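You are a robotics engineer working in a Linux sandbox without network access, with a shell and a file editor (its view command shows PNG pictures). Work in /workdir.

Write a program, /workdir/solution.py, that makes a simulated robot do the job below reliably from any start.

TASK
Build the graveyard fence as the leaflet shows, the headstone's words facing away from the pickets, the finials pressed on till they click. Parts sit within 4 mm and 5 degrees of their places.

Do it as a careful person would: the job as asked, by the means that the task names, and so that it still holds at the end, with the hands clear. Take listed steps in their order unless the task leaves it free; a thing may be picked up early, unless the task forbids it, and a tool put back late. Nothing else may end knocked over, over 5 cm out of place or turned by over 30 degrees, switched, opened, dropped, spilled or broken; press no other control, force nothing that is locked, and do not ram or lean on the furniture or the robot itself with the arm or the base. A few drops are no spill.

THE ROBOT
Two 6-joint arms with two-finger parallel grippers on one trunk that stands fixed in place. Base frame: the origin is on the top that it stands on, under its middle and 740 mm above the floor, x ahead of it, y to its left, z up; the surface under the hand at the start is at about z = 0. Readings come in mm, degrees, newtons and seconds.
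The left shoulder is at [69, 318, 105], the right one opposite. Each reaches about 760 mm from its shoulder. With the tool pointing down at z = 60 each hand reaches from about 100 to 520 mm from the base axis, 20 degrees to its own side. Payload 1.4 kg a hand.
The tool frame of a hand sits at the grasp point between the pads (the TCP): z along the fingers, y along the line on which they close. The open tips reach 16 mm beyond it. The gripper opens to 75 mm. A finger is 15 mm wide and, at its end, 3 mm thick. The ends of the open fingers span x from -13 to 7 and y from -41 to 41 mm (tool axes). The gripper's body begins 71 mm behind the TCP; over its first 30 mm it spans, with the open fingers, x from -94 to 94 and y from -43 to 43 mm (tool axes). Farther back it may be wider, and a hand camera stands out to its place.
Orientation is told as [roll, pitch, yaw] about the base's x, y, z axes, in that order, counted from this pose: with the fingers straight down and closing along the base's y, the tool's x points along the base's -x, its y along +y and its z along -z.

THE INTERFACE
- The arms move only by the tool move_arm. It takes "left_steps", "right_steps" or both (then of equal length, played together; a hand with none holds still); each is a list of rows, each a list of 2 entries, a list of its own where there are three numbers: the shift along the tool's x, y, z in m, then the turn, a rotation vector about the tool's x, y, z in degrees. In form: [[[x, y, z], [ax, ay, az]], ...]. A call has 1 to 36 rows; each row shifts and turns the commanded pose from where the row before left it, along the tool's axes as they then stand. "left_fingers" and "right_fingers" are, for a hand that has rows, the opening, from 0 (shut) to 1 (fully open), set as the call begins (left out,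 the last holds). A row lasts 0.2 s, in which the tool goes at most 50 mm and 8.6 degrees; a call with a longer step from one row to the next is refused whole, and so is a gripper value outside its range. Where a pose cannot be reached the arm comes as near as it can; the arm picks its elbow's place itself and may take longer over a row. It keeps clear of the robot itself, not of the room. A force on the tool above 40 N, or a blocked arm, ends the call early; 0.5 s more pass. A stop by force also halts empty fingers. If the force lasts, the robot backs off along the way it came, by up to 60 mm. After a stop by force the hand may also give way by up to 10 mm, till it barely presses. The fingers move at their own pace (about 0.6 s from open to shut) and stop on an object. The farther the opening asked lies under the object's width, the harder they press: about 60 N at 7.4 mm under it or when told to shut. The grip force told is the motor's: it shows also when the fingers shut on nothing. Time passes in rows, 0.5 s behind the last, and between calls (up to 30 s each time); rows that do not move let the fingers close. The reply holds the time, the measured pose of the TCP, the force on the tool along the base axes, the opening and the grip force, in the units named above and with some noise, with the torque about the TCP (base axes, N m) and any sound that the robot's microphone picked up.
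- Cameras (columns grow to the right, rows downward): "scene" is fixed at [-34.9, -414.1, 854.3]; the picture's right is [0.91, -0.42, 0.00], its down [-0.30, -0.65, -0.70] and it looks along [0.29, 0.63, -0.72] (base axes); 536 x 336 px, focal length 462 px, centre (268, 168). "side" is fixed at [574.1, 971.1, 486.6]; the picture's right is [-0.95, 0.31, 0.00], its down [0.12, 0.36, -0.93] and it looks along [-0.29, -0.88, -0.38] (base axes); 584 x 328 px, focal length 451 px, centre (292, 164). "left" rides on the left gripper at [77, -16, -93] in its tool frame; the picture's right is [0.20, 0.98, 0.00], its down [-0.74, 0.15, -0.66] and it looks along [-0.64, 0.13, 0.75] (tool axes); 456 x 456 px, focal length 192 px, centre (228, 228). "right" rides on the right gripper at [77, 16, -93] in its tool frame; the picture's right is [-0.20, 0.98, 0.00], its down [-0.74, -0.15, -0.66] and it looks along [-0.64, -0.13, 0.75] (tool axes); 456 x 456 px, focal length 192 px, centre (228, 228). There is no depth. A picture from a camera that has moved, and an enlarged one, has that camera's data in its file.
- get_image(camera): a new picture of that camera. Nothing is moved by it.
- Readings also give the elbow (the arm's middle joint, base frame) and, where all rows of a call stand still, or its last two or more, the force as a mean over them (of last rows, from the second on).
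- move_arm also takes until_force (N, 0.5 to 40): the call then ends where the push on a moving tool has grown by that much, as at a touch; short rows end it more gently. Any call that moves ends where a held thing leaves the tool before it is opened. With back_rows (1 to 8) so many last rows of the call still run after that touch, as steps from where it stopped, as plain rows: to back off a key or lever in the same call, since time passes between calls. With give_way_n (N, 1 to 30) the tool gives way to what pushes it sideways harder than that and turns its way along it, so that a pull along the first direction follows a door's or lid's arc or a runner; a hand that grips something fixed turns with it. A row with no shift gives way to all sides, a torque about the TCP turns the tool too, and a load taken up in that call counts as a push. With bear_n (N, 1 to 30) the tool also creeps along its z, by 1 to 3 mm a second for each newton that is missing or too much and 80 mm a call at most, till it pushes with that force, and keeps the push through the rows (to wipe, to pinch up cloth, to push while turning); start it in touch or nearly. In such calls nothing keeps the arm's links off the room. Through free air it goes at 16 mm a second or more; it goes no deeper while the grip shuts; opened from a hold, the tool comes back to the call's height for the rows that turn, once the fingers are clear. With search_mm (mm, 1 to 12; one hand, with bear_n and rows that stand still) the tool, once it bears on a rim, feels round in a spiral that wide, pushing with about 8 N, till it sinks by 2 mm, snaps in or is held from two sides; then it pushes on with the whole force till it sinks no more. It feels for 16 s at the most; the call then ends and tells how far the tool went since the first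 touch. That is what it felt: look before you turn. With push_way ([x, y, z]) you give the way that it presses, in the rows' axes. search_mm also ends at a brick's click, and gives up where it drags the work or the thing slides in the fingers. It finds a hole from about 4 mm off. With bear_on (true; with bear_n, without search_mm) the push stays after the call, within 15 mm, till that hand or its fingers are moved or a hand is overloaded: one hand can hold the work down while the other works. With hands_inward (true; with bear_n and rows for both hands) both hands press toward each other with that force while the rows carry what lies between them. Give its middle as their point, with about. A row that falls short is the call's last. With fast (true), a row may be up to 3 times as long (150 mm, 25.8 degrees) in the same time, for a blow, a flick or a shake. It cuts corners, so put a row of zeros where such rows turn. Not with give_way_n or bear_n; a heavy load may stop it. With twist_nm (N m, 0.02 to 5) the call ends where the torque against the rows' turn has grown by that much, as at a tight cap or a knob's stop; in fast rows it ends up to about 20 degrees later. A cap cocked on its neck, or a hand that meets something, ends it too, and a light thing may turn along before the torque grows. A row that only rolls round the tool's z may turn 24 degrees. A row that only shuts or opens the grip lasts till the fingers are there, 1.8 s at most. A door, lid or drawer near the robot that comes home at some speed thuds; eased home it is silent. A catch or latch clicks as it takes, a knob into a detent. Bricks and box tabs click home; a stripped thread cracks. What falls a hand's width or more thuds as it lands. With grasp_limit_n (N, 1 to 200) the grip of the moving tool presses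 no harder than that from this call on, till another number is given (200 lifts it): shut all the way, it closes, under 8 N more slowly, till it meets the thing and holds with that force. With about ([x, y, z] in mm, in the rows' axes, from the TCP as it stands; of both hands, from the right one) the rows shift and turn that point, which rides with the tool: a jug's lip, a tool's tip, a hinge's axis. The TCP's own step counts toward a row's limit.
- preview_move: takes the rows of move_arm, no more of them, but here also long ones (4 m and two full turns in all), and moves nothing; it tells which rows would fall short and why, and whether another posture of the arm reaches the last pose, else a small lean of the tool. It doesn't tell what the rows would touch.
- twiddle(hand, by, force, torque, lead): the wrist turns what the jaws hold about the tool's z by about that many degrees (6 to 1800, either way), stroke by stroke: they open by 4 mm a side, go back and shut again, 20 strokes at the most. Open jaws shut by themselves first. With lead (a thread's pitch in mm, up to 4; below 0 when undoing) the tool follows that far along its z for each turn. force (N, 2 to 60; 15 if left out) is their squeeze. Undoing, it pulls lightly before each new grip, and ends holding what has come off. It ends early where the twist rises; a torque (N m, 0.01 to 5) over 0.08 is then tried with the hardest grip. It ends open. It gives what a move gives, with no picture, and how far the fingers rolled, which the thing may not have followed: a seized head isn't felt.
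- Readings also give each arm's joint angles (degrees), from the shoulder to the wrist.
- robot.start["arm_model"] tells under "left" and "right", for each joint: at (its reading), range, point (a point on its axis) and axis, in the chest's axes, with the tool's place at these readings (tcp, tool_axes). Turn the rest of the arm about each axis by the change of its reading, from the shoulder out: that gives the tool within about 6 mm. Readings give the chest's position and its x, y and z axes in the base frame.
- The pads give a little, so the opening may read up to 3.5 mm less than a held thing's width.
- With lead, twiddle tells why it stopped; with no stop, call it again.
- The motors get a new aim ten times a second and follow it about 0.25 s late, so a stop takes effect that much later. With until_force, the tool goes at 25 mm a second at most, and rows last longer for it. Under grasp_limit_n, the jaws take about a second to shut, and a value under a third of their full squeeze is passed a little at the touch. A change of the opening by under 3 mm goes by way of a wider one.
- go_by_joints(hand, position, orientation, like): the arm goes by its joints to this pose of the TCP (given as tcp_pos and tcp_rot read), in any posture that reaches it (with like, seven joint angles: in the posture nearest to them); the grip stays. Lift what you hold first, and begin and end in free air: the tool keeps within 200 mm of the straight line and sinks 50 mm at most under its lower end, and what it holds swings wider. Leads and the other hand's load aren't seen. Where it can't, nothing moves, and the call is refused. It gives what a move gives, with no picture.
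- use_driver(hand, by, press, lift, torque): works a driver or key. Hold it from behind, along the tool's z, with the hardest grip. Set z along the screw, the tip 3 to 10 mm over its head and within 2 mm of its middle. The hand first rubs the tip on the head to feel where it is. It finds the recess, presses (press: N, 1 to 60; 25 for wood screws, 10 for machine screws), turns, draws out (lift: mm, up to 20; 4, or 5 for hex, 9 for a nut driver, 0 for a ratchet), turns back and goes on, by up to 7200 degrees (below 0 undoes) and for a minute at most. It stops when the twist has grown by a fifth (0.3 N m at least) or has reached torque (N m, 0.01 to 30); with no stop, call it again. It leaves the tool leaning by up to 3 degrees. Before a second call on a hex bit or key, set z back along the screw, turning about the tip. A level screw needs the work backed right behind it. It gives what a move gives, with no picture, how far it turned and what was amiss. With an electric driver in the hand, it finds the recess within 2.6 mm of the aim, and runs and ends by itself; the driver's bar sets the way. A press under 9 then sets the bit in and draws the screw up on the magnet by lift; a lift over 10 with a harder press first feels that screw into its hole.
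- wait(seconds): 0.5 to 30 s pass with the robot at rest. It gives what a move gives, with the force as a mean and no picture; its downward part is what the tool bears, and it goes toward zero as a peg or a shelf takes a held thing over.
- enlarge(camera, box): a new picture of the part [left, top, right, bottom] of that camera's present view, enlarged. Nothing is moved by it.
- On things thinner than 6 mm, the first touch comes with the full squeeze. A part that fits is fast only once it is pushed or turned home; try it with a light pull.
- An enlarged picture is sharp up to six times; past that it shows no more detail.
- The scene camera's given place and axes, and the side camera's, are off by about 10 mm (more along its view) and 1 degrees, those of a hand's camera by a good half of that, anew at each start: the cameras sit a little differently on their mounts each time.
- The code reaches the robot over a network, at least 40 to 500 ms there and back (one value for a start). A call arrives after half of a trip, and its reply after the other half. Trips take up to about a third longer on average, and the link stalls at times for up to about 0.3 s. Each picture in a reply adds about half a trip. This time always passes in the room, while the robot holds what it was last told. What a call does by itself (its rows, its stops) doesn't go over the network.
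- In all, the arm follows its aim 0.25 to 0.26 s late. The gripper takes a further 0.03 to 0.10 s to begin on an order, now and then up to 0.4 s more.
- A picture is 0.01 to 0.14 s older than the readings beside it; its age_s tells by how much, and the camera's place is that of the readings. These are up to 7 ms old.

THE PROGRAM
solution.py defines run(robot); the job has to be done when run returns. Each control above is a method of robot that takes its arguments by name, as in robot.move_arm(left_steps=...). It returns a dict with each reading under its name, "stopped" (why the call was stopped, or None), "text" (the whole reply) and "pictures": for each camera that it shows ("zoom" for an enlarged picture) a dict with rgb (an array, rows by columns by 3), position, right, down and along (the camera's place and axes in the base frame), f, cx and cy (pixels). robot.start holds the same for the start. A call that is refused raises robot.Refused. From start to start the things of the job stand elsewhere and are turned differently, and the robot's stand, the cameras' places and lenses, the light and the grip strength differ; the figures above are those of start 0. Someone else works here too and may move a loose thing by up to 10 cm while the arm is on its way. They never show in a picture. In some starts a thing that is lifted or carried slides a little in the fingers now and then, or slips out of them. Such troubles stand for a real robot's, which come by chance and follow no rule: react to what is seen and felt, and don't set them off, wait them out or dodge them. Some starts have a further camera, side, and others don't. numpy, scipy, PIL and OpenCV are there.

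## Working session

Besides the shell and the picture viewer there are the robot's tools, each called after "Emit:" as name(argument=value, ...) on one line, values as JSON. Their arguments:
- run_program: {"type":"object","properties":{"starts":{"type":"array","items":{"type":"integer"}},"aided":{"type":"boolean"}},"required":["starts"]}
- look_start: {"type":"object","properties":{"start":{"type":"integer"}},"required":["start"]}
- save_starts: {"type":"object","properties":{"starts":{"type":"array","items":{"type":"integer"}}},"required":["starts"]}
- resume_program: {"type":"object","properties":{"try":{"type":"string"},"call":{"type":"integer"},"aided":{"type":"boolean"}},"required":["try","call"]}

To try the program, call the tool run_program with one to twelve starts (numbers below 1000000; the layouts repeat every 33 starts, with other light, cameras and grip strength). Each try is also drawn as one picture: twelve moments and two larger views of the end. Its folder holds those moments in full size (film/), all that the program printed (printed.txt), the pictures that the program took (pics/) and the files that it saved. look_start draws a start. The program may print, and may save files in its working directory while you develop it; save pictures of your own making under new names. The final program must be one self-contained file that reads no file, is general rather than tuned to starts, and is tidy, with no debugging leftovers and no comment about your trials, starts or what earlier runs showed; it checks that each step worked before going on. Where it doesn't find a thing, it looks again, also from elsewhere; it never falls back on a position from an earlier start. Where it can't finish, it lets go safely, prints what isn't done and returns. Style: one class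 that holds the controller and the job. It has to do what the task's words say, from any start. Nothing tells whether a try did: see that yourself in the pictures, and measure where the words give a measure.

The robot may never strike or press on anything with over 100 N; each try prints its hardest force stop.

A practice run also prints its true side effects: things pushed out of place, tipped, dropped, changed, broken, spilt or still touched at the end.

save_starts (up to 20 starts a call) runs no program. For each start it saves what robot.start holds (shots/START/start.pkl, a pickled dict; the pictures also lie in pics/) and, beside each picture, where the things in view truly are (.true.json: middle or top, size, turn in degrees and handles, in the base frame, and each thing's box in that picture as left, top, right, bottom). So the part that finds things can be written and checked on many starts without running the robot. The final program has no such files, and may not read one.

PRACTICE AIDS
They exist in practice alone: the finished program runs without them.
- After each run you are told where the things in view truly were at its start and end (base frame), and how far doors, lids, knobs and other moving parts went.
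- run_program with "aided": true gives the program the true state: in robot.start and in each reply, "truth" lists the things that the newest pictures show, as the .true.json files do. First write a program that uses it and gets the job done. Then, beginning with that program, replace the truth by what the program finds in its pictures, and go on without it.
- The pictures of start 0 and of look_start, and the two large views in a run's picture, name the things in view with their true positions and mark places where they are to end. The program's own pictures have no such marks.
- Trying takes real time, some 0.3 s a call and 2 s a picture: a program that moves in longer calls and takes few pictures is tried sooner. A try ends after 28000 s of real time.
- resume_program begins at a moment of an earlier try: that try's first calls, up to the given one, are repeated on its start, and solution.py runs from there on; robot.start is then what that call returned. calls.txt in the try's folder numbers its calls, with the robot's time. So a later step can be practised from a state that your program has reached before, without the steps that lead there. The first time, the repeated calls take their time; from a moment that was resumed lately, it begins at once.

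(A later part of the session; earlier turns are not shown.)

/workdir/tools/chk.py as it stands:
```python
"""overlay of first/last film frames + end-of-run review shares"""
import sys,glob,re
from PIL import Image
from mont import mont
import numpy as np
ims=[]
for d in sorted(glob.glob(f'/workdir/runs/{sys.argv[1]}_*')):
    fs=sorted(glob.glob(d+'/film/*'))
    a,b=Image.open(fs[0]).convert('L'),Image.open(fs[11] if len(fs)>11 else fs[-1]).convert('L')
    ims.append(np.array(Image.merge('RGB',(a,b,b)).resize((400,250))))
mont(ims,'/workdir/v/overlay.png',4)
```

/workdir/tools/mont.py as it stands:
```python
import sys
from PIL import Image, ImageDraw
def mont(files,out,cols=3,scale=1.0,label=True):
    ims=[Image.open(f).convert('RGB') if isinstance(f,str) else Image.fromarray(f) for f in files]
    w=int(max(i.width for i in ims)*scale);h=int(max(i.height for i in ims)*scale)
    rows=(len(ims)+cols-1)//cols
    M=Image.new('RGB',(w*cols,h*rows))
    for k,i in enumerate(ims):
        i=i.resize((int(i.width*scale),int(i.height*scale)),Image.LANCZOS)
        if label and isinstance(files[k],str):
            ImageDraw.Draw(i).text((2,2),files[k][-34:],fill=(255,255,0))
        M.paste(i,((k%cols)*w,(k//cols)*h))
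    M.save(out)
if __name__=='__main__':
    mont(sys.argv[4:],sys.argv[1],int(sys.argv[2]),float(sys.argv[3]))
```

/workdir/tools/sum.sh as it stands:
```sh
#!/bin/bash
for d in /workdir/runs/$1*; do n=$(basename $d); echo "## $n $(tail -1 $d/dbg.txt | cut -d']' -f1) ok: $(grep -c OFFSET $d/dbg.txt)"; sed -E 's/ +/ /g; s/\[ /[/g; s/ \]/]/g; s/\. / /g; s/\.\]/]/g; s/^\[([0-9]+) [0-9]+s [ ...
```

```bash
cd /workdir; tools/sum.sh 035 130 14 | grep -v -E "'stopped'| END \[\]|MENDED rail"; tools/py chk.py 035
```

```text
## 035_start465 [448 773s 1094r ok: 86
351 MENDED holder
## 035_start481 [508 1001s 1352r ok: 88
287 MISHAP rail is not where it was 57.7 [400.9 119.3 26.8]
389 MISHAP finial 1 is not where it was 45.9 [423.6 -16.6 74.2]
## 035_start486 [517 868s 1236r ok: 86
33 RELOCATE finial 3 left 18 [340 180 0 0 0 67]
## 035_start487 [494 758s 1143r ok: 86
## 035_start488 [589 843s 1237r ok: 86
## 035_start489 [434 713s 1054r ok: 86
## 035_start490 [504 943s 1298r ok: 86
38 RELOCATE finial 2 left 16 [120 100 0 0 0 -40.7]
## 035_start491 [446 633s 993r ok: 86
## 035_start492 [451 648s 1029r ok: 86
## 035_start493 [556 852s 1287r ok: 86
53 RELOCATE finial 3 right -4 [140 100 0 0 0 -63]
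## 035_start494 [445 752s 1133r ok: 87
319 MISHAP finial 1 is not held well 18.2 [407.5 -59 62.4]
## 035_start500 [481 679s 1066r ok: 86
```

```bash
cd /workdir && ls && cat build.sh && ls runs 2>/dev/null | tail -15; cat tools/lg.sh; cat tools/sum.sh
```

```text
build.sh
drop.py
exp.py
final_v1.py
pics
runs
shots
solution.py
src
src_bak1
src_bak2
src_bak3
src_bak4
src_v1
src_v2
start0
surv.py
tools
v
#!/bin/bash
cd /workdir
if [ "$1" = final ]; then cat src/[a-y]_*.py | grep -v '  #D$' > solution.py; else cat src/[a-z]_*.py $1 > solution.py; fi
cat src/[a-z]_*.py > tools/sol.py
034_start481
034_start483
034_start484
035_start465
035_start481
035_start486
035_start487
035_start488
035_start489
035_start490
035_start491
035_start492
035_start493
035_start494
035_start500
#!/bin/bash
# compact log: lg.sh run [from-pattern]
sed -E 's/ +/ /g; s/\[ /[/g; s/ \]/]/g; s/\. / /g; s/\.\]/]/g; s/^\[([0-9]+) [0-9]+s [0-9]+r\]/\1/' /workdir/runs/$1*/dbg.txt | sed -n "/${2:-.}/,\$p"
#!/bin/bash
for d in /workdir/runs/$1*; do n=$(basename $d); echo "## $n $(tail -1 $d/dbg.txt | cut -d']' -f1) ok: $(grep -c OFFSET $d/dbg.txt)"; sed -E 's/ +/ /g; s/\[ /[/g; s/ \]/]/g; s/\. / /g; s/\.\]/]/g; s/^\[([0-9]+) [0-9]+s [0-9]+r\]/\1/' $d/dbg.txt | grep -E "MISHAP|MENDED|RELOCATE|!!| END |SLID|DROP|PLAN|TRUTH scene" | grep -v "{'heard': 'snap'}" | cut -c1-${2:-170} | head -${3:-14}; done
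```

View /workdir/v/overlay.png

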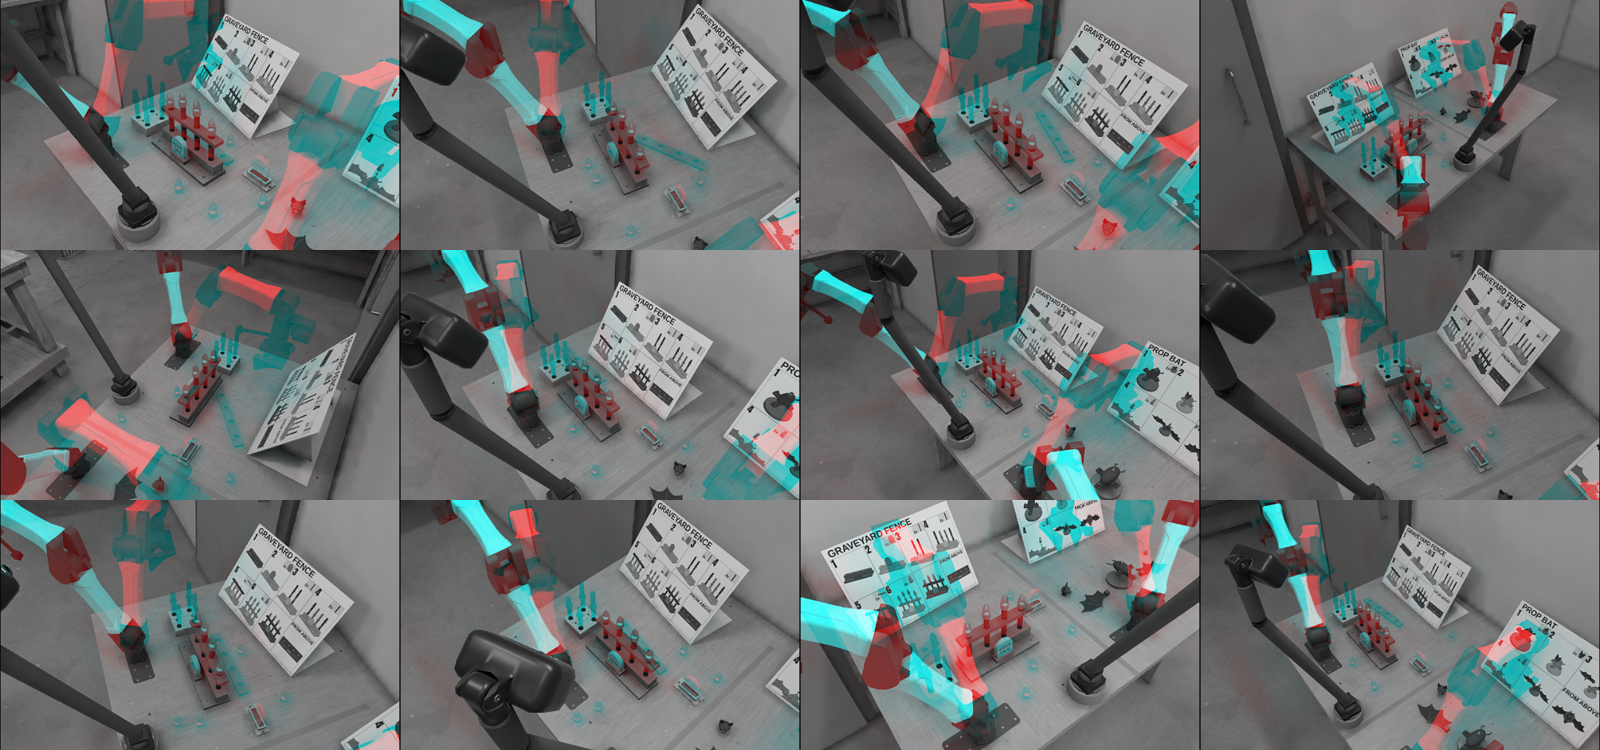

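```bash
cd /workdir && tools/lg.sh 035_start481 | awk '$1>=255 && $1<=420' | cut -c1-190 | head -150; cat runs/035_start481/printed.txt | tail
```

```text
257 look [126] ['left'] block:0.98/94
258 look [127, 128] ['left', 'side'] block:0.98/173 short0:0.96/176 base:0.92/24 stone:1.00/12 tall0:0.99/94 tall1:0.97/37
258 inhand [-1.7 0.2 0.2 -0.8 1.7 -0.4] 14.8
258 travel [-2.8 -32.5 116.6 69.8 63.7 -44.2] 2
261 look [129] ['left'] base:0.71/333 block:1.00/29 finial0:0.93/56 finial1:0.91/23 finial2:0.80/40 holder:0.65/26 rail:0.97/58 short1:0.93/67 stone:0.95/91 tall0:0.96/96 tall1:0.96/91
261 look [130] ['left'] base:0.71/333 block:1.00/29 finial0:0.93/56 finial1:0.91/23 finial2:0.80/40 holder:0.67/27 rail:0.96/57 short0:0.92/96 short1:0.91/67 stone:0.92/91 tall0:0.96/95 tall
261 line 13.0 [-2.8 3.4 57.4 0.8 0.4 0] inhand [-1.8 0.1 0.3 -0.5 1.8 -0.2]
264 look [131] ['left'] base:0.75/336 block:1.00/37 finial0:0.92/51 finial1:0.95/19 finial2:0.91/68 holder:0.68/22 rail:0.98/50 short1:0.95/65 stone:0.90/91 tall0:0.94/97 tall1:0.99/93
266 look [132, 133, 134] ['left', 'scene', 'side'] base:0.81/567 block:0.97/308 finial0:0.92/52 finial1:0.95/19 finial2:0.90/67 holder:0.68/22 rail:0.99/223 short0:0.95/231 short1:0.97/153 s
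266 line 1.1 [-0.3 0.4 38.3 1.7 -0.9 0.7] inhand [0.7 -0.1 -1.9 -0.9 -0.1 -0.9]
268 lower 21 [0.5 0.1 23.8 0.3 -0.1 -0.6] [1.3, 1.4, 0.7] 14.8
270 lower -4 [0 0.1 0.5 0.4 -0.1 0.2] [-2.3, 1.0, 3.6] 14.8
274 look [135] ['left'] base:0.72/308 block:1.00/32 finial0:0.94/49 finial1:0.74/27 finial2:0.87/75 holder:0.84/19 rail:0.97/60 short1:0.90/59 stone:0.91/90 tall0:0.97/100 tall1:0.94/85
276 look [136, 137, 138] ['left', 'scene', 'side'] base:0.82/628 block:0.96/304 finial0:0.94/49 finial1:0.74/27 finial2:0.87/75 holder:0.84/19 rail:0.99/231 short0:0.93/250 short1:0.92/144 s
276 OFFSET short 0 [0.5 -0.1 0.1] False
276 OFFSET short 0 [0.5 -0.1 0.1] False
276 ===== rail
276 OFFSET rail [151.8 -110.2 38] False
276 plans rail [(8, np.float64(0.4)), (7, np.float64(0.8)), (5, np.float64(3.6)), (4, np.float64(4.0))]
276 travel [28 27.2 81.5 63.8 87.3 -25.7] 2
279 look [139] ['left'] base:0.97/62 holder:0.95/184
281 look [140, 141, 142] ['left', 'scene', 'side'] base:0.91/350 holder:0.92/425 rail:1.00/754 finial1:0.98/153 short1:0.90/187 tall0:0.93/70 tall1:0.91/186 stone:0.95/73
284 settle 3.2 [37 11 41 -7 23 34] [14 -36 -19 27 -1 -6]
287 look [143] ['left'] holder:0.84/180
287 look [144] ['left'] holder:0.86/180 rail:0.07/204
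287 MEND rail 0.07 204 0.62 182 [-22.5 -23.7 0.1 -0 -0 0.1]
287 MEND rail 0.07 204 0.99 167 [-22.4 -83.5 0.1 -0 -0 0.1]
287 MENDED rail
287 MISHAP rail is not where it was 57.7 [400.9 119.3 26.8]
289 OFFSET rail [216.6 -110.2 38.2] False
289 plans rail [(7, np.float64(0.8)), (4, np.float64(4.0)), (2, np.float64(0.4)), (1, np.float64(5.0))]
289 travel [34.3 38.1 64.5 63.7 86.3 -19.1] 2
292 look [145] ['left'] finial1:0.90/50 holder:0.87/278
294 look [146, 147, 148] ['left', 'scene', 'side'] finial1:0.92/261 holder:0.87/734 rail:0.99/767 base:0.91/114 short1:0.99/85
297 settle 3.6 [-23 80 -40 -5 -10 -4] [3 4 -39 24 -6 -7]
300 look [149] ['left'] finial1:1.00/28 holder:0.82/151
300 look [150] ['left'] finial1:1.00/28 holder:0.79/151 rail:0.99/196
302 settle 1.0 [-3 3 -9 -12 -4 17] [1 6 -43 18 -8 1]
302 grasp rail [433.4 35.9 0 0.1 0.1 38.3] err [1 -0.2 0 0 0.2 0.2] [34.2 39.3 74.8 52.5 86.2 -19.2]
307 look [151] ['left'] finial1:0.92/50 holder:0.87/296
309 look [152, 153, 154] ['left', 'scene', 'side'] finial1:0.87/254 holder:0.89/441 rail:0.97/705 base:0.92/78 short1:0.99/89
309 inhand [-1.6 0 -0.7 -0.1 -0.7 -0.1] 31.1
309 travel [33.7 -11.7 93.1 84.9 79 -57.5] 4
312 look [155] ['left'] base:0.64/138 finial0:0.94/34 finial1:0.00/30 finial2:0.98/54 finial3:0.88/73 stone:0.91/74
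312 look [156] ['left'] base:0.63/133 finial0:0.88/34 finial1:0.00/29 finial2:0.94/53 finial3:0.90/72 stone:0.83/77
312 WIDE left [0.64, 0.63] 133.0
312 look [157] ['left'] base:0.63/131 finial0:0.91/34 finial1:0.00/31 finial2:0.96/54 finial3:0.88/73 rail:0.92/183 stone:0.89/73
312 line 15.1 [-0 -2.2 93.7 -4.2 -5.5 -0.6] inhand [-1.4 -0.1 -0.7 -0 -1.1 -0.1]
316 settle 1.1 [-27 -23 5 -17 -11 -22] [-12 -6 -41 10 -14 -10]
317 look [158] ['left'] base:0.70/64 finial0:0.91/35 finial1:0.00/32 finial2:0.89/53 finial3:0.95/66 holder:1.00/15 stone:0.96/72
319 look [159, 160, 161] ['left', 'scene', 'side'] base:0.83/301 finial0:0.91/34 finial1:0.00/30 finial2:0.92/53 finial3:0.95/103 holder:0.94/16 rail:0.96/609 stone:0.96/163 block:0.99/215 s
319 line 1.4 [0.5 0.3 70.1 -0.9 -1.3 0.2] inhand [-1.6 -0.1 -0.6 -0 -1.3 -0.1]
321 lower 56 [-0.4 0.4 57.8 -0.2 0.1 -0] [0.9, -0.7, 1.2] 31.1
323 lower 26 [-0.1 0.5 26 0.1 0.4 -0.1] [2.3, -0.9, 0.1] 31.1
325 lower -4 [-0.5 0.3 1.3 -0.2 -0 0] [0.2, -0.5, 3.8] 31.1
328 press 5 [-0.5 0.4 0.5 0.1 0.3 0.1] [0.4, 0.1, 4.9] 31.1
332 look [162] ['left'] base:0.51/140 finial0:1.00/32 finial1:0.00/29 finial2:0.93/57 finial3:0.86/71 holder:0.86/91 short0:1.00/20 short1:1.00/15 stone:0.94/72 tall0:0.90/21 tall1:1.00/18
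332 look [163] ['left'] base:0.51/140 finial0:1.00/31 finial1:0.00/30 finial2:0.91/55 finial3:0.86/70 holder:0.83/93 short0:1.00/20 short1:1.00/15 stone:0.95/73 tall0:0.90/20 tall1:1.00/18
332 WIDE left [0.65, 0.64] 233.0
334 look [164, 165, 166] ['left', 'scene', 'side'] base:0.75/556 finial0:1.00/31 finial1:0.00/29 finial2:0.92/84 finial3:0.90/141 holder:0.85/93 rail:0.96/515 short0:0.99/84 short1:0.98/107 
334 OFFSET rail [0.6 0.2 0.1] False
334 OFFSET rail [0.6 0.2 0.1] False
334 OFFSET stone [0.8 0.2 0.9] False
334 OFFSET tall 0 [0.1 0.1 0.2] False
334 OFFSET tall 1 [0.5 0.1 0.1] False
334 OFFSET short 0 [0.5 -0.1 0.1] False
334 OFFSET short 1 [0.2 0.2 0] False
334 OFFSET rail [0.6 0.2 0.1] False
334 OFFSET finial 0 [170.1 -132.7 0.2] False
334 OFFSET finial 1 [321.1 -133.1 0.1] False
334 OFFSET finial 2 [116.4 -163.1 0.1] False
334 OFFSET finial 3 [119.6 -163.2 0.3] False
334 travel [40 -1.7 85.8 80.5 94.3 12.5] 1
338 look [167] ['left'] base:0.50/280 block:1.00/27 finial0:0.90/72 finial1:0.00/32 holder:0.90/67
338 look [168] ['left'] base:0.49/277 block:1.00/23 finial0:0.93/70 finial1:0.00/33 holder:0.82/73
338 WIDE left [0.61, 0.59] 373.0
338 look [169] ['left'] base:0.50/271 block:1.00/27 finial0:0.90/72 finial1:0.00/31 holder:0.87/68 rail:0.90/197 short0:0.95/41 short1:0.97/32 stone:0.84/70 tall0:0.98/49 tall1:0.98/46
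338 travel [-135 33.6 30.2 76.4 90 -0] 1
342 look [170] ['left'] 
344 look [171, 172, 173] ['left', 'scene', 'side'] base:0.89/774 block:0.95/274 finial1:0.11/71 finial2:0.96/130 finial3:0.82/120 rail:0.99/405 short0:0.99/86 short1:0.98/91 stone:0.98/196 t
344 MEND finial 1 0.11 71 0.29 49 [-25.3 -21.1 0 0 -0 -2.1]
344 OFFSET stone [1.2 0.1 1.1] False
344 OFFSET tall 0 [0.4 0 0.1] False
344 OFFSET tall 1 [0.5 0.1 0.1] False
344 OFFSET short 0 [0.7 -0.1 0.1] False
344 OFFSET short 1 [0.5 0.1 0.2] False
344 OFFSET rail [0.7 0.1 0.1] False
344 OFFSET finial 0 [170.4 -131.9 0.4] False
344 OFFSET finial 1 [321.1 -132.9 0.2] False
344 OFFSET finial 2 [116.8 -162.8 0.1] False
344 OFFSET finial 3 [119.9 -162.7 0] False
344 ===== stone
344 OFFSET stone [1.2 0.1 1.1] False
344 ===== tall 1
344 OFFSET tall 1 [0.5 0.1 0.1] False
344 ===== tall 0
344 OFFSET tall 0 [0.4 0 0.1] False
344 ===== short 1
344 OFFSET short 1 [0.5 0.1 0.2] False
344 ===== short 0
344 OFFSET short 0 [0.7 -0.1 0.1] False
344 ===== rail
344 OFFSET rail [0.7 0.1 0.1] False
344 ===== finial 0
344 OFFSET finial 0 [170.4 -131.9 0.4] False
344 plans finial 0 [(20, np.float64(0.4)), (20, np.float64(0.4)), (20, np.float64(0.4)), (19, np.float64(0.4))]
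344 travel [73.2 9.7 106.1 37.5 87.2 -7.1] 6
348 look [174] ['left'] holder:0.89/235
349 look [175, 176] ['left', 'side'] finial0:0.94/203 holder:0.85/557 base:0.92/99 finial2:1.00/52
353 look [177] ['left'] holder:0.66/189
353 look [178] ['left'] holder:0.73/188
353 WIDE left [0.66, 0.73] 188.0
353 look [179] ['left'] finial0:0.79/95 holder:0.67/190
353 MEND holder 0.67 190 0.67 189 [1.5 0.7 -0 -0 0 0.1]
355 settle 1.0 [-1 -3 -12 -3 2 3] [-13 -7 -46 8 -13 -8]
355 grasp finial 0 [165.3 -77.8 0.5 0.1 0.3 -3.7] err [1.1 -0.1 0.4 0 0.2 0] [73.2 14 113.9 25.9 87.2 -6.8]
360 look [180] ['left'] base:1.00/10 holder:0.89/239
360 look [181] ['left'] base:1.00/10 finial0:0.96/69 holder:0.87/242
360 inhand [-3.2 0.2 -0.1 0.2 1 -0.4] 21.8
360 travel [49.2 -9.8 100.5 62 91.9 -0.1] 2
363 look [182] ['left'] base:0.67/108 finial1:0.00/33 holder:0.87/23 rail:0.93/134 short1:0.98/43 stone:1.00/10 tall0:0.94/17 tall1:0.97/68
363 look [183] ['left'] base:0.66/107 finial1:0.00/33 holder:0.83/23 rail:0.92/137 short1:0.98/43 stone:1.00/12 tall0:0.94/17 tall1:0.97/68
363 WIDE left [0.7, 0.69] 130.0
363 look [184] ['left'] base:0.66/109 finial0:0.94/68 finial1:0.00/34 holder:0.86/22 rail:0.92/136 short1:0.98/43 stone:1.00/11 tall0:0.94/17 tall1:0.97/68
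363 line 12.1 [-1.2 -4.6 37.3 -0.5 -0.4 -0.1] inhand [-3.3 0.2 -0.1 0 0.9 -0.5]
367 settle 0.7 [5 6 14 -14 -3 5] [-10 -4 -39 1 -14 -6]
368 look [185] ['left'] base:0.78/117 finial1:0.00/38 holder:0.74/39 rail:0.91/137 short1:0.97/38 stone:0.91/35 tall0:0.97/31 tall1:0.97/71
368 look [186] ['left'] base:0.76/117 finial0:0.91/69 finial1:0.00/38 holder:0.75/40 rail:0.91/138 short1:0.97/38 stone:0.91/35 tall0:0.97/31 tall1:0.97/71
368 line 2.4 [2.1 1 19.6 -0.2 -0.3 -0.1] inhand [-3.2 0.2 -0.2 -0 0.8 -0.6]
370 settle 0.7 [4 19 -3 -6 11 1] [-8 5 -41 -2 -9 -5]
371 look [187] ['left'] base:0.66/118 finial1:0.00/38 holder:0.91/43 rail:0.87/140 short1:0.97/40 stone:0.95/38 tall0:0.97/31 tall1:0.97/71
371 look [188] ['left'] base:0.65/118 finial0:0.89/70 finial1:0.00/38 holder:0.90/41 rail:0.87/139 short1:0.97/40 stone:0.95/38 tall0:0.97/31 tall1:0.99/70
371 line 1.5 [0.9 1.1 19.2 0.1 -0 -0.2] inhand [-3.1 0.2 -0.2 -0.1 0.8 -0.7]
373 lower 3 [-0.1 0.5 4.3 0.2 0.1 0.1] [0.3, -0.5, 0.5] 21.8
375 lower -4 [-0.3 -1.4 1.3 -0.9 -0.2 0] [-0.4, -0.7, 2.1] 21.8
378 !! {'heard': 'snap'}
378 press 6 [-0.6 0.6 -0.2 -0 -0 0] [-1.2, 1.1, 6.0] 21.8
382 look [189] ['left'] base:0.68/106 finial1:0.00/33 holder:0.77/35 rail:0.61/137 short1:0.92/13 stone:1.00/11 tall0:0.94/34 tall1:0.98/60
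382 look [190] ['left'] base:0.74/84 finial1:0.00/35 holder:0.75/36 rail:0.62/138 short1:0.92/13 stone:1.00/11 tall0:0.94/33 tall1:0.98/62
382 WIDE left [0.7, 0.74] 120.0
384 look [191, 192, 193] ['left', 'scene', 'side'] base:0.78/434 finial0:0.95/281 finial1:0.00/32 holder:0.83/35 rail:0.57/442 short1:0.95/40 stone:0.91/224 tall0:0.97/110 tall1:0.99/146 blo
384 MEND rail 0.57 442 0.96 458 [0.7 -1.4 0.1 0 -0.1 0.3]
384 MENDED rail
384 OFFSET finial 0 [0.4 0.6 0.5] True
384 OFFSET finial 0 [0.4 0.6 0.5] True
384 ===== finial 1
384 OFFSET finial 1 [321.1 -132.4 0.3] False
384 plans finial 1 [(19, np.float64(0.4)), (18, np.float64(2.0)), (18, np.float64(0.4)), (18, np.float64(0.4))]
384 travel [39.7 32.8 74.5 46.3 88.2 -5.5] 2
387 look [194] ['left'] holder:0.86/225
Setback: rail is not where it was
Setback: finial 1 is not where it was
The fence is built.
```

```bash
cd /workdir && wc -l src/*.py && cat src/e_job.py
```

```text
   479 src/a_model.py
   442 src/b_state.py
   353 src/c_find.py
   238 src/d_move.py
   526 src/e_job.py
    41 src/z_debug.py
  2079 total
    # ------------------------------------------------------------ handling one part

    def look(self, around=None, doubtful=()):
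        """Takes in a picture from the hand and, if points are given, close-ups of them."""
        pictures, held = [self.snap(self.side)], self.held
        marks = self.orient(pictures[0], doubtful)
        if around is not None:
            pictures += [self.snap(camera, around, 14) for camera in self.fixed
                         if self.shows(camera, around)]
        if held:
            before = self.middle(held)
            self.loosen(held, IN_HAND)
        if held or doubtful or len(pictures) > 1:
            marks = self.absorb(pictures, doubtful=doubtful)
        for name, (share, count) in marks.items():
            standing = name not in ("base", held) and self.state[name][2, 3] < 2
            if (standing or name == "rail") and share < EXACT and count > 60:
                marks[name] = self.mend(pictures, name, share, count)
        if held in marks:
            share, count = marks[held] if marks[held][0] > 0.8 else self.follow_slip(pictures)
            if share < 0.45 and count > 60 or np.linalg.norm(self.middle(held) - before) > 25:
                raise RuntimeError(f"{held} has shifted in the hand")
        return marks

    def follow_slip(self, pictures):
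        """Finds how the held part has slid between the pads. Tells how it fits there."""
        self.loosen(self.held, SLIPPED)
        steps = lattice(span(10, 1), [0], span(10, 1), [0], span(16, 1), [0])
        seed = self.align(pictures, [self.held], self.tool() @ shift(z=5), steps)
        return self.absorb(pictures, [self.held], seed).get(self.held, (0, 0))

    def mend(self, pictures, name, share, count):
        """Looks whether a thing that fits poorly fits well a little way off or, as the rail may,
        some holes further along. Tells how it fits in the end."""
        state, doubt, place = dict(self.state), self.doubt.copy(), self.place(name)
        aside, unsure = (0, SLIPPED) if name == self.held else (30, ON_TABLE)
        steps = lattice(span(aside, 2), span(30, 2), [0], [0], [0], span(aside / 4, 2))
        near = state[name] @ inv(place) @ self.align(pictures, [name], place, steps)[name]
        for holes in (0, -1, 1, -2, 2) if name == "rail" else [0]:
            self.put(name, near @ shift(y=holes * PITCH), unsure)
            better, shown = self.fit(pictures, [name]).get(name, (0, 0))
            self.note("MEND", name, round(share, 2), count, round(better, 2), shown, untwist(inv(state[name]) @ self.state[name]))  #D
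            if (better > max(share + 0.12, 0.85) and better * shown > max(share, 0.6) * count
                    and not self.crowded(self.things[name], self.place(name), -3, (name, *HOUSED))):
                self.note("MENDED", name)  #D
                return better, shown
            self.state, self.doubt = dict(state), doubt.copy()
        return share, count

    def reconsider(self):
        """After a miss, trusts less in what the earlier pictures have told."""
        for name in self.landmarks()[1:]:
            self.loosen(name, np.multiply(NUDGED, 2))
        for camera in (self.side, *self.fixed):
            self.mistrust(camera)
        self.calibrated.discard(self.side)

    def shows(self, camera, points):
        """Whether a camera has a useful view of these points."""
        large = {name: body for name, body in self.bodies().items() if body[0] not in GRIPS}
        return self.in_sight(self.lens[camera], points, large).mean() > 0.25

    def confirm(self, names, closely=False):
        """Checks that these parts are where they were, and forgets each that is not to be seen."""
        before = {name: self.middle(name) for name in names}
        for name in names:
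            self.loosen(name, NUDGED)
        around = np.concatenate([self.skin(name) for name in names]) if closely else None
        for name, (share, count) in self.look(around, names).items():
            if name in names and share < PRESENT and count > 25:
                self.forget(name)
        for name in names:
            if name not in self.things or np.linalg.norm(self.middle(name) - before[name]) > 15:
                raise RuntimeError(f"{name} is not where it was")

    def forget(self, name):
        self.last_seen[name] = self.middle(name)
        del self.things[name]
        self.held = None if self.held == name else self.held
        self.words_known &= name != "stone"

    def locate(self, name):
        """Finds a missing part: first near where it was seen last, then on the whole table."""
        if name not in self.things:
            self.park()
            near = self.around(self.last_seen[name], 180) if name in self.last_seen else ()
            if not (len(near) and self.track(name, near, 3) or self.track(name)):
                raise RuntimeError(f"{name} was not found")
        if name == "stone" and not self.words_known:
            self.read_words()

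    def seat(self, name):
        """Where a part belongs."""
        owner, offset = self.seats[name]
        return self.state[owner] @ offset

    def offset(self, name, seat):
        """How far a part is from a seat: sideways and upward at its foot, and by what angle."""
        off = inv(seat) @ self.place(name)
        spins = turn(2, np.arange(0, 360, SYMMETRY[self.things[name]]))
        angle = (np.degrees(np.arccos(min(off[2, 2], 1))) if len(spins) > 2
                 else np.linalg.norm(untwist(off @ spins)[:, 3:], axis=1).min())
        return np.hypot(*off[:2, 3]), off[2, 3], angle

    def in_place(self, name):
        """Whether a part sits in its seat; a finial must also have clicked."""
        aside, above, angle = self.offset(name, self.seat(name))
        self.note(" OFFSET", name, np.array([aside, above, angle]), name in self.clicked)  #D
        return (aside < 3 and abs(above) < 2.2 and angle < 4
                and (name not in FINIALS or name in self.clicked))

    def plans(self, name, seat, entry, takes=None):
        """The ways to take a part that also let it be set down at a seat, best first. Each has
        a score, a grip and the readings on the way down to the part. takes keeps the ways down
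        from one call to the next."""
        found, takes = [], {} if takes is None else takes
        for number, grip in enumerate(sorted(GRIPS[self.things[name]], key=lambda g: g["cost"])):
            if found and grip["cost"] > 23 - max(plan[0] for plan in found):
                break
            if number not in takes:
                takes[number] = self.approaches(name, self.state[name], grip["pose"] @ grip["cant"],
                                                RISE, grip["opening"])[:4]
            gives = takes[number] and self.approaches(name, seat, grip["pose"], entry + HOVER,
                                                      grip["width"] + RELEASE)
            if gives:
                found += [(score + gives[0][0] - grip["cost"], dict(grip, pose=spin @ grip["pose"]),
                           column) for score, spin, column in takes[number]]
        return best_first(found)

    def take(self, name, plans):
        """Grips a part, looking at it on the way down."""
        self.note(" plans", name, [(round(float(p[0])), round(p[1]["cost"], 1)) for p in plans[:4]])  #D
        grip = next((grip for _, grip, column in plans[:14]
                     if self.travel(column, grip["opening"])), None)
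        if grip is None:
            raise RuntimeError(f"{name} can't be reached")

        def over(height):
            return shift(z=height) @ self.state[name] @ grip["pose"] @ grip["cant"]

        pads = lattice([0], (-15, 15), [8])
        self.confirm([name], True)
        self.slide(over(22))
        self.settle(self.must_reach(over(22)), pads, (grip["opening"] - grip["width"]) / 4)
        self.shake(self.must_reach(over(0)), 18, self.joints[self.side])
        self.confirm([name])
        self.settle(self.must_reach(over(0)), pads, 1.8)
        self.note(" grasp", name, untwist(self.state[name]), "err", untwist(inv(over(0)) @ self.tool()), self.joints[self.side])  #D
        off = carry(inv(self.tool()) @ over(0), [0, 0, 0])
        self.play([self.command[self.side]] * 3, 0)
        self.held, self.grip = name, dict(grip, tries=0)
        self.put(name, shift(off[0], 0, off[2]) @ inv(grip["pose"]), (2, 0.4, 2, 1.5, 2, 1.5))
        self.check_grip()

    def gripping(self):
        return -4.5 < self.width[self.side] - self.grip["width"] < 3

    def check_grip(self):
        if not self.gripping():
            raise RuntimeError(f"{self.held} is not held well")

    def lift(self):
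        """Works the held part loose, raises it and sees how it sits in the hand."""
        threaded = self.held == "rail" and self.middle("rail")[2] > 100
        self.shake(self.must_reach(shift(z=14) @ self.tool()), 6, self.joints[self.side])
        self.slide(shift(z=(ENTRY["rail"] + HOVER if threaded else RISE) - 12) @ self.tool(), 16)
        self.check_grip()
        self.look(self.skin(self.held))
        self.note(" inhand", untwist(self.state[self.held] @ self.grip["pose"]), self.width[self.side])  #D

    def deliveries(self, seat, entry):
        """The ways down to a seat with the part as it now sits in the hand."""
        return self.approaches(self.held, seat, inv(self.state[self.held]), entry + HOVER,
                               self.grip["width"] + RELEASE)

    def bring(self, seat, entry):
        """Carries the held part to above a seat. Tells its turn about its own axis there."""
        for _, spin, column in self.deliveries(seat, entry)[:10]:
            if self.travel(column):
                self.check_grip()
                self.look()
                return spin
        raise RuntimeError(f"there is no way to set {self.held} down")

    def line_up(self, seat, height, within=2.0):
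        """Holds the part's foot right over a seat; seat() tells where that is now thought to be."""
        name = self.held
        skin = SHAPES[self.things[name]]["skin"]
        foot = skin[(carry(seat(), skin)[:, 2] < seat()[2, 3] + 5) & (np.abs(skin[:, 1]) < 50)]
        for round_ in range(4):
            tool = shift(z=height) @ seat() @ inv(self.state[name])
            joints, points = self.must_reach(tool), carry(self.state[name], foot)
            miss = self.miss(joints, points)
            self.note("  line", round(miss, 1), untwist(inv(seat()) @ self.place(name)), "inhand", untwist(self.state[name] @ self.grip["pose"]))  #D
            if round_ and miss < within:
                return
            if miss > 8:
                self.shake(joints, 18, self.joints[self.side])
            self.settle(joints, points, 0.85 * within)
            self.check_grip()
            self.look(np.r_[self.skin(name), carry(seat(), foot) + [0, 0, height - 20]])

    def lower(self, seat, height, count):
        """Works the held part down toward this height over its seat. Tells how high it is left."""
        side, tool = self.side, shift(z=height) @ seat @ inv(self.state[self.held])
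        self.shake(self.must_reach(tool), count, self.command[side] - self.trim[side])
        self.note("  lower", height, untwist(inv(seat) @ self.place(self.held)), self.reply[side + "_wrist_force"], self.width[side])  #D
        self.check_grip()
        return self.offset(self.held, seat)[1]

    def press(self, seat):
        """Pushes the held part straight down, harder each time, till it is home."""
        name, side = self.held, self.side
        joints = self.must_reach(seat @ inv(self.state[name]))
        frames = chain(side, joints)
        axes, points = joint_lines(side, frames)
        give = np.degrees(np.cross(axes, points - carry(frames[6], [0, 0, 8]))[:, 2] / STIFFNESS)
        for force in (6, 10, 15, 20) if name in FINIALS else (5,):
            if name in self.clicked or name not in FINIALS and self.offset(name, seat)[1] < 1:
                return
            if not self.allowed([joints + give * (force + 2) / 1000]):
                return
            self.shake(joints + give * force / 1000, 10, self.command[side] - self.trim[side])
            self.note("  press", force, untwist(inv(seat) @ self.place(name)), self.reply[side + "_wrist_force"], self.width[side])  #D

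    def enter(self, name):
        """Brings the held part to its seat and starts it in. Each time that it lands on the rim,
        the aim moves on along a spiral and allows for how the part drifts as it comes down."""
        entry, probe, drift = ENTRY[self.things[name]], PROBE[self.things[name]], np.zeros(2)
        spin = self.bring(self.seat(name), entry)

        def seat():
            return self.seat(name) @ shift(*aim) @ spin

        for _ in range(6):
            count = self.misses[name, "rim"] % 12
            aim = turn(2, 137.5 * count)[:2, 0] * probe * np.sqrt(count) - drift
            self.line_up(seat, entry + 5, 1.2 if count else 2)
            if self.lower(seat(), entry - 11, 16) < entry - 5 and self.offset(name, seat())[0] < 6:
                return
            self.misses[name, "rim"] += 1
            landed = (inv(self.seat(name)) @ self.place(name))[:2, 3]
            drift = (drift + np.clip(landed - aim, -1.5, 1.5)) / 2
            self.slide(shift(z=entry + 8 - self.offset(name, seat())[1]) @ self.tool())
            self.look()
        self.reconsider()
        raise RuntimeError(f"{name} does not go in")

    def push_home(self, name):
        """Takes a part that has been started in all the way down, and lets it go."""
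        seat, spins = self.seat(name), turn(2, np.arange(0, 360, SYMMETRY[self.things[name]]))
        spins = turn(2, np.arange(360)) if len(spins) > 2 else spins
        seat = max(seat @ spins, key=lambda place: place[:3, 0] @ self.place(name)[:3, 0])
        if self.offset(name, seat)[1] > 36:
            self.lower(seat, 26, 20)
        if self.lower(seat, -4, 14) > 8:
            self.lower(seat, -4, 14)
        self.press(seat)
        self.let_go(ENTRY[self.things[name]] + HOVER)

    def let_go(self, rise=RISE):
        """Takes the push off, opens the fingers, lifts the hand and looks at the part."""
        name, side = self.held, self.side
        self.play(np.linspace(self.command[side], self.joints[side] + self.trim[side], 3)[1:])
        place = self.place(name)
        self.play([self.command[side]] * 2, min(self.width[side] + RELEASE, 75))
        self.held = None
        self.put(name, place, (1.5, 1.5, 3, 1.5, 1.5, 1.5))
        self.slide(shift(z=max(rise, RISE)) @ self.tool(), 16)
        self.confirm([name], True)

    # ------------------------------------------------------------ parts that lie badly

    def foresee(self, name, place):
        """The score with which a part at this place can be fitted in its turn, if need be after
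        it has been stood up."""
        kept = dict(self.state), self.side, self.held
        for other in list(self.seats)[:list(self.seats).index(name)]:
            self.state[other] = self.seat(other)
        self.state[name], self.side, self.held = place, "left", None
        scores = [plan[0] for plan in self.plans(name, self.seat(name), ENTRY[self.things[name]])]
        if not scores and place[2, 2] < 0.5:
            upright = shift(*place[:2, 3]) @ turn(2, bearing((place - FOOT["left"])[:, 3]))
            scores = [plan[0] - 25 for spin in (0, 180)
                      for plan in self.plans(name, upright @ turn(2, spin), 20)]
        self.state, self.side, self.held = kept
        return max(scores, default=-np.inf)

    def free_places(self, name):
        """Poses in which a part can rest on the bare table beside the base, the nearest first.
        Lying down, it points away from the working arm."""
        kind, cells = self.things[name], self.around(self.state["base"][:3, 3], 230)[::3]
        foot = self.state["left", "foot"][:3, 3]
        cells = cells[np.linalg.norm(cells - foot, axis=1) > 210]
        for cell in sorted(cells, key=lambda cell: np.linalg.norm(cell - self.middle(name))):
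            for rest, period in RESTS[kind]:
                for heading in self.random.permutation(span(90, 30))[:3 if period else 1]:
                    place = shift(*cell[:2]) @ turn(2, bearing(cell - foot) + heading) @ rest
                    if not self.crowded(kind, place, 32, (name,)):
                        yield from place @ turn(2, np.arange(0, SYMMETRY[kind], 180))

    def best_place(self, name, drop=0):
        """A score and a free place to which the hand can move a part, to be fitted from there."""
        options, takes, easy, ease = [], {}, 0, EASY[self.things[name]]
        for place in islice(self.free_places(name), 100):
            above = shift(z=drop) @ place
            ways = self.deliveries(above, 20) if self.held else self.plans(name, above, 20, takes)
            if ways:
                lack = np.clip(ease - self.foresee(name, place), 0, 70)
                options.append((min(ways[0][0], ease) + ways[0][0] / 10 - lack, above))
                easy += lack == 0
            if easy == 2 or not (self.held or any(takes.values())):
                break
        return max(options, key=lambda option: option[0], default=(-np.inf, None))

    def set_down(self, place, depth=0):
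        """Stands the held part on the table, or in a socket of this depth, and lets it go."""
        place = place @ self.bring(place, max(depth, 20))
        self.line_up(lambda: place, depth + 7)
        if self.lower(place, -2, 14 + depth // 2) > 12 and depth:
            raise RuntimeError(f"{self.held} does not go back into its socket")
        self.let_go()

    def relocate(self, name, least=-np.inf):
        """Moves a part to a free place, if a hand can do that with more than the least score."""
        kept, choice = (self.joints, self.side), None
        self.joints = dict(self.parking)
        for self.side, cost in (("left", 0), ("right", 10)):
            cost += 6 * self.misses[name, self.side]
            if least < 18 - cost:
                score, place = self.best_place(name)
                if score - cost > least:
                    least, choice = score - cost, (self.side, place)
        self.joints, self.side = kept
        if choice:
            side, place = choice
            self.note(" RELOCATE", name, side, round(least), untwist(place))  #D
            self.misses[name, side] += 1
            self.change_hand(side)
            self.take(name, self.plans(name, place, 20))
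            self.lift()
            self.set_down(place)
            self.change_hand("left")
        return choice is not None

    def dislodge(self, name):
        """Moves a part that can't be fitted from where it lies, or else a loose one in its way."""
        self.inspect([name])
        beside = [other for other in self.undone() if other in self.things and other != name
                  and gap(self.skin(name)[None], *self.bodies()[other])[0] < 30]
        if not any(self.relocate(part) for part in [name] + beside):
            raise RuntimeError(f"no hand can get at {name}")

    def change_hand(self, side):
        if side != self.side:
            self.park()
            self.side = side
        if side not in self.calibrated:
            self.calibrate_arm()

    def back_off(self):
        """After a mishap: brings the command back to where the arm is, and gets clear."""
        side, reply = self.side, self.reply
        if self.held and not self.gripping():
            self.forget(self.held)
        with suppress(self.robot.Refused):
            joints = solve_joints(side, inv(FOOT[side]) @ read_tool(reply, side))
            self.read(self.robot.go_by_joints(
                hand=side, position=reply[side + "_tcp_pos"], orientation=reply[side + "_tcp_rot"],
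                like=reply[side + "_joint angles"]))
            self.command[side] = self.joints[side] if self.reply["stopped"] else joints
        with suppress(RuntimeError, self.robot.Refused):
            if not self.held and (reply[side + "_finger_force"] > 5 or self.width[side] < 5):
                self.play([self.command[side]] * 2, min(self.width[side] + RELEASE, 75))
            raised = self.must_reach(shift(z=40) @ self.tool())
            here, there = self.room(np.array([self.joints[side], raised]))
            if here < min(there + 2, TRAVEL_ROOM - 4):
                self.slide(shift(z=40) @ self.tool())

    # ------------------------------------------------------------ the job

    def insist(self, step, *args):
        """Repeats a step till it tells that it is done, or the same mishap has come three times."""
        mishaps = Counter()
        for _ in range(12):
            try:
                if step(*args):
                    return True
            except (RuntimeError, self.robot.Refused) as mishap:
                self.note("MISHAP", mishap, self.width[self.side], self.tool()[:3, 3])  #D
                self.back_off()
                self.checkpoint("")  #D
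                mishaps[str(mishap)] += 1
                if mishaps[str(mishap)] == 1:
                    print(f"Setback: {mishap}")
                if mishaps[str(mishap)] == 3:
                    break
        return False

    def empty_hand(self):
        """Puts down what a failed attempt has left in the hand: a picket back in the block if it
        can go there, anything else on the table."""
        name = self.held
        for socket in self.sockets(self.things[name]) if name in PICKETS else ():
            if (self.held and not self.crowded(self.things[name], socket, 0, (name, "block"))
                    and self.deliveries(socket, SOCKET_DEPTH)):
                self.set_down(socket, SOCKET_DEPTH)
        for drop in (0, 20, 45):
            place = self.best_place(name, drop)[1] if self.held else None
            if place is not None:
                self.set_down(place)
        if self.held:
            raise RuntimeError(f"there is no place to put {name} down")
        self.change_hand("left")
        return True

    def make_handy(self, name):
        """Moves a loose part in good time if it would be out of reach in its turn."""
        self.empty_hand()
        self.locate(name)
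        score = self.foresee(name, self.state[name])
        self.note(" foresee", name, round(score, 1))  #D
        if score < EASY[self.things[name]] - 7:
            self.relocate(name, score + 7)
        return True

    def fit_part(self, name):
        """One try at putting a part in its place. Tells whether it is there. A part that is still
        in the hand after two tries is put down and taken anew."""
        if self.held != name or self.side != "left" or self.grip["tries"] >= 2:
            self.empty_hand()
            self.locate(name)
            if self.in_place(name):
                return True
            plans = self.plans(name, self.seat(name), ENTRY[self.things[name]])
            if not plans and not self.started(name):
                self.dislodge(name)
                return False
            self.take(name, plans)
            if not self.started(name):
                self.lift()
        self.grip["tries"] += 1
        if not self.started(name):
            self.enter(name)
        self.push_home(name)
        if not self.in_place(name):
            self.reconsider()
            self.calibrate_arm()
            self.inspect([name])
        return self.in_place(name)

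    def started(self, name):
        """Whether a part is already part of the way into its seat."""
        aside, above, angle = self.offset(name, self.seat(name))
        return aside < 5 and above < ENTRY[self.things[name]] - 5 and angle < 10

    def read_leaflet(self):
        """Gives each part its seat, in the leaflet's order: name -> (what it sits on, where)."""
        self.seats["stone"] = "base", shift(-40, 0, 12)
        base, foot = self.state["base"], FOOT["left"][:3, 3]
        for names, holes in ((PICKETS[:2], HOLES[1:3]), (PICKETS[2:], HOLES[::3])):
            names = sorted(names, key=lambda name: name in self.things
                           and np.linalg.norm(self.middle(name) - base[:3, 3]))
            holes = sorted(holes, key=lambda y: -np.linalg.norm(carry(base, [0, y, 0]) - foot))
            self.seats.update({name: ("base", shift(0, y, 12)) for name, y in zip(names, holes)})
        pickets = list(self.seats)[1:]
        self.seats["rail"] = "base", shift(z=110)
        for name, picket in zip(FINIALS, pickets[2:] + pickets[:2]):
            top = SHAPES[picket.split()[0]]["high"][2]
            self.seats[name] = picket, shift(z=top - ENTRY["finial"])

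    def inspect(self, names):
        """Looks at these parts from the hand, then with the arm out of the fixed cameras' way."""
        beside = [1.25 * self.skin(name)[::10] - 0.25 * self.middle(name) for name in names]
        for _ in self.hand_views(np.concatenate(beside), 1):
            self.confirm(names)
        self.park()
        self.confirm(names, True)

    def review(self):
        """Checks that the parts that were fitted are still there."""
        self.empty_hand()
        fitted = sorted(set(PARTS) - set(self.undone()))
        if fitted:
            self.inspect(fitted)
        return True

    def assemble(self, names):
        """Fits these parts in their order and looks the fence over. Tells whether all sit well.
        Only a finial may be passed over."""
        for name in names:
            self.note("=====", name); self.checkpoint(name)  #D
            if not self.insist(self.fit_part, name) and name not in FINIALS:
                break
        self.insist(self.review)
        return not set(names) & set(self.undone())

    def undone(self):
        """The parts that are not in their places."""
        return [name for name in PARTS
                if not (name in self.seats and name in self.things and self.in_place(name))]

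    def work(self):
        """Clears the loose parts out of tight corners, then builds the fence. The finials go on
        only when all that they lock in has been checked."""
        for name in FINIALS + ["rail"]:
            self.insist(self.make_handy, name)
        for stage in ([name for name in self.seats if name not in FINIALS], list(self.seats)):
            if not any(self.assemble(stage) for _ in range(3)):
                return

    def build(self):
        """Does the whole job, ends with the hands clear, and tells how it went."""
        if self.insist(self.survey):
            self.read_leaflet()
            self.checkpoint("")  #D
            self.work()
            self.insist(self.empty_hand)
        self.insist(self.park)
        undone = self.undone()
        print("Not done: " + ", ".join(undone) if undone else "The fence is built.")
        self.note("END", undone)  #D


def run(robot):
    FenceBuilder(robot).build()
```

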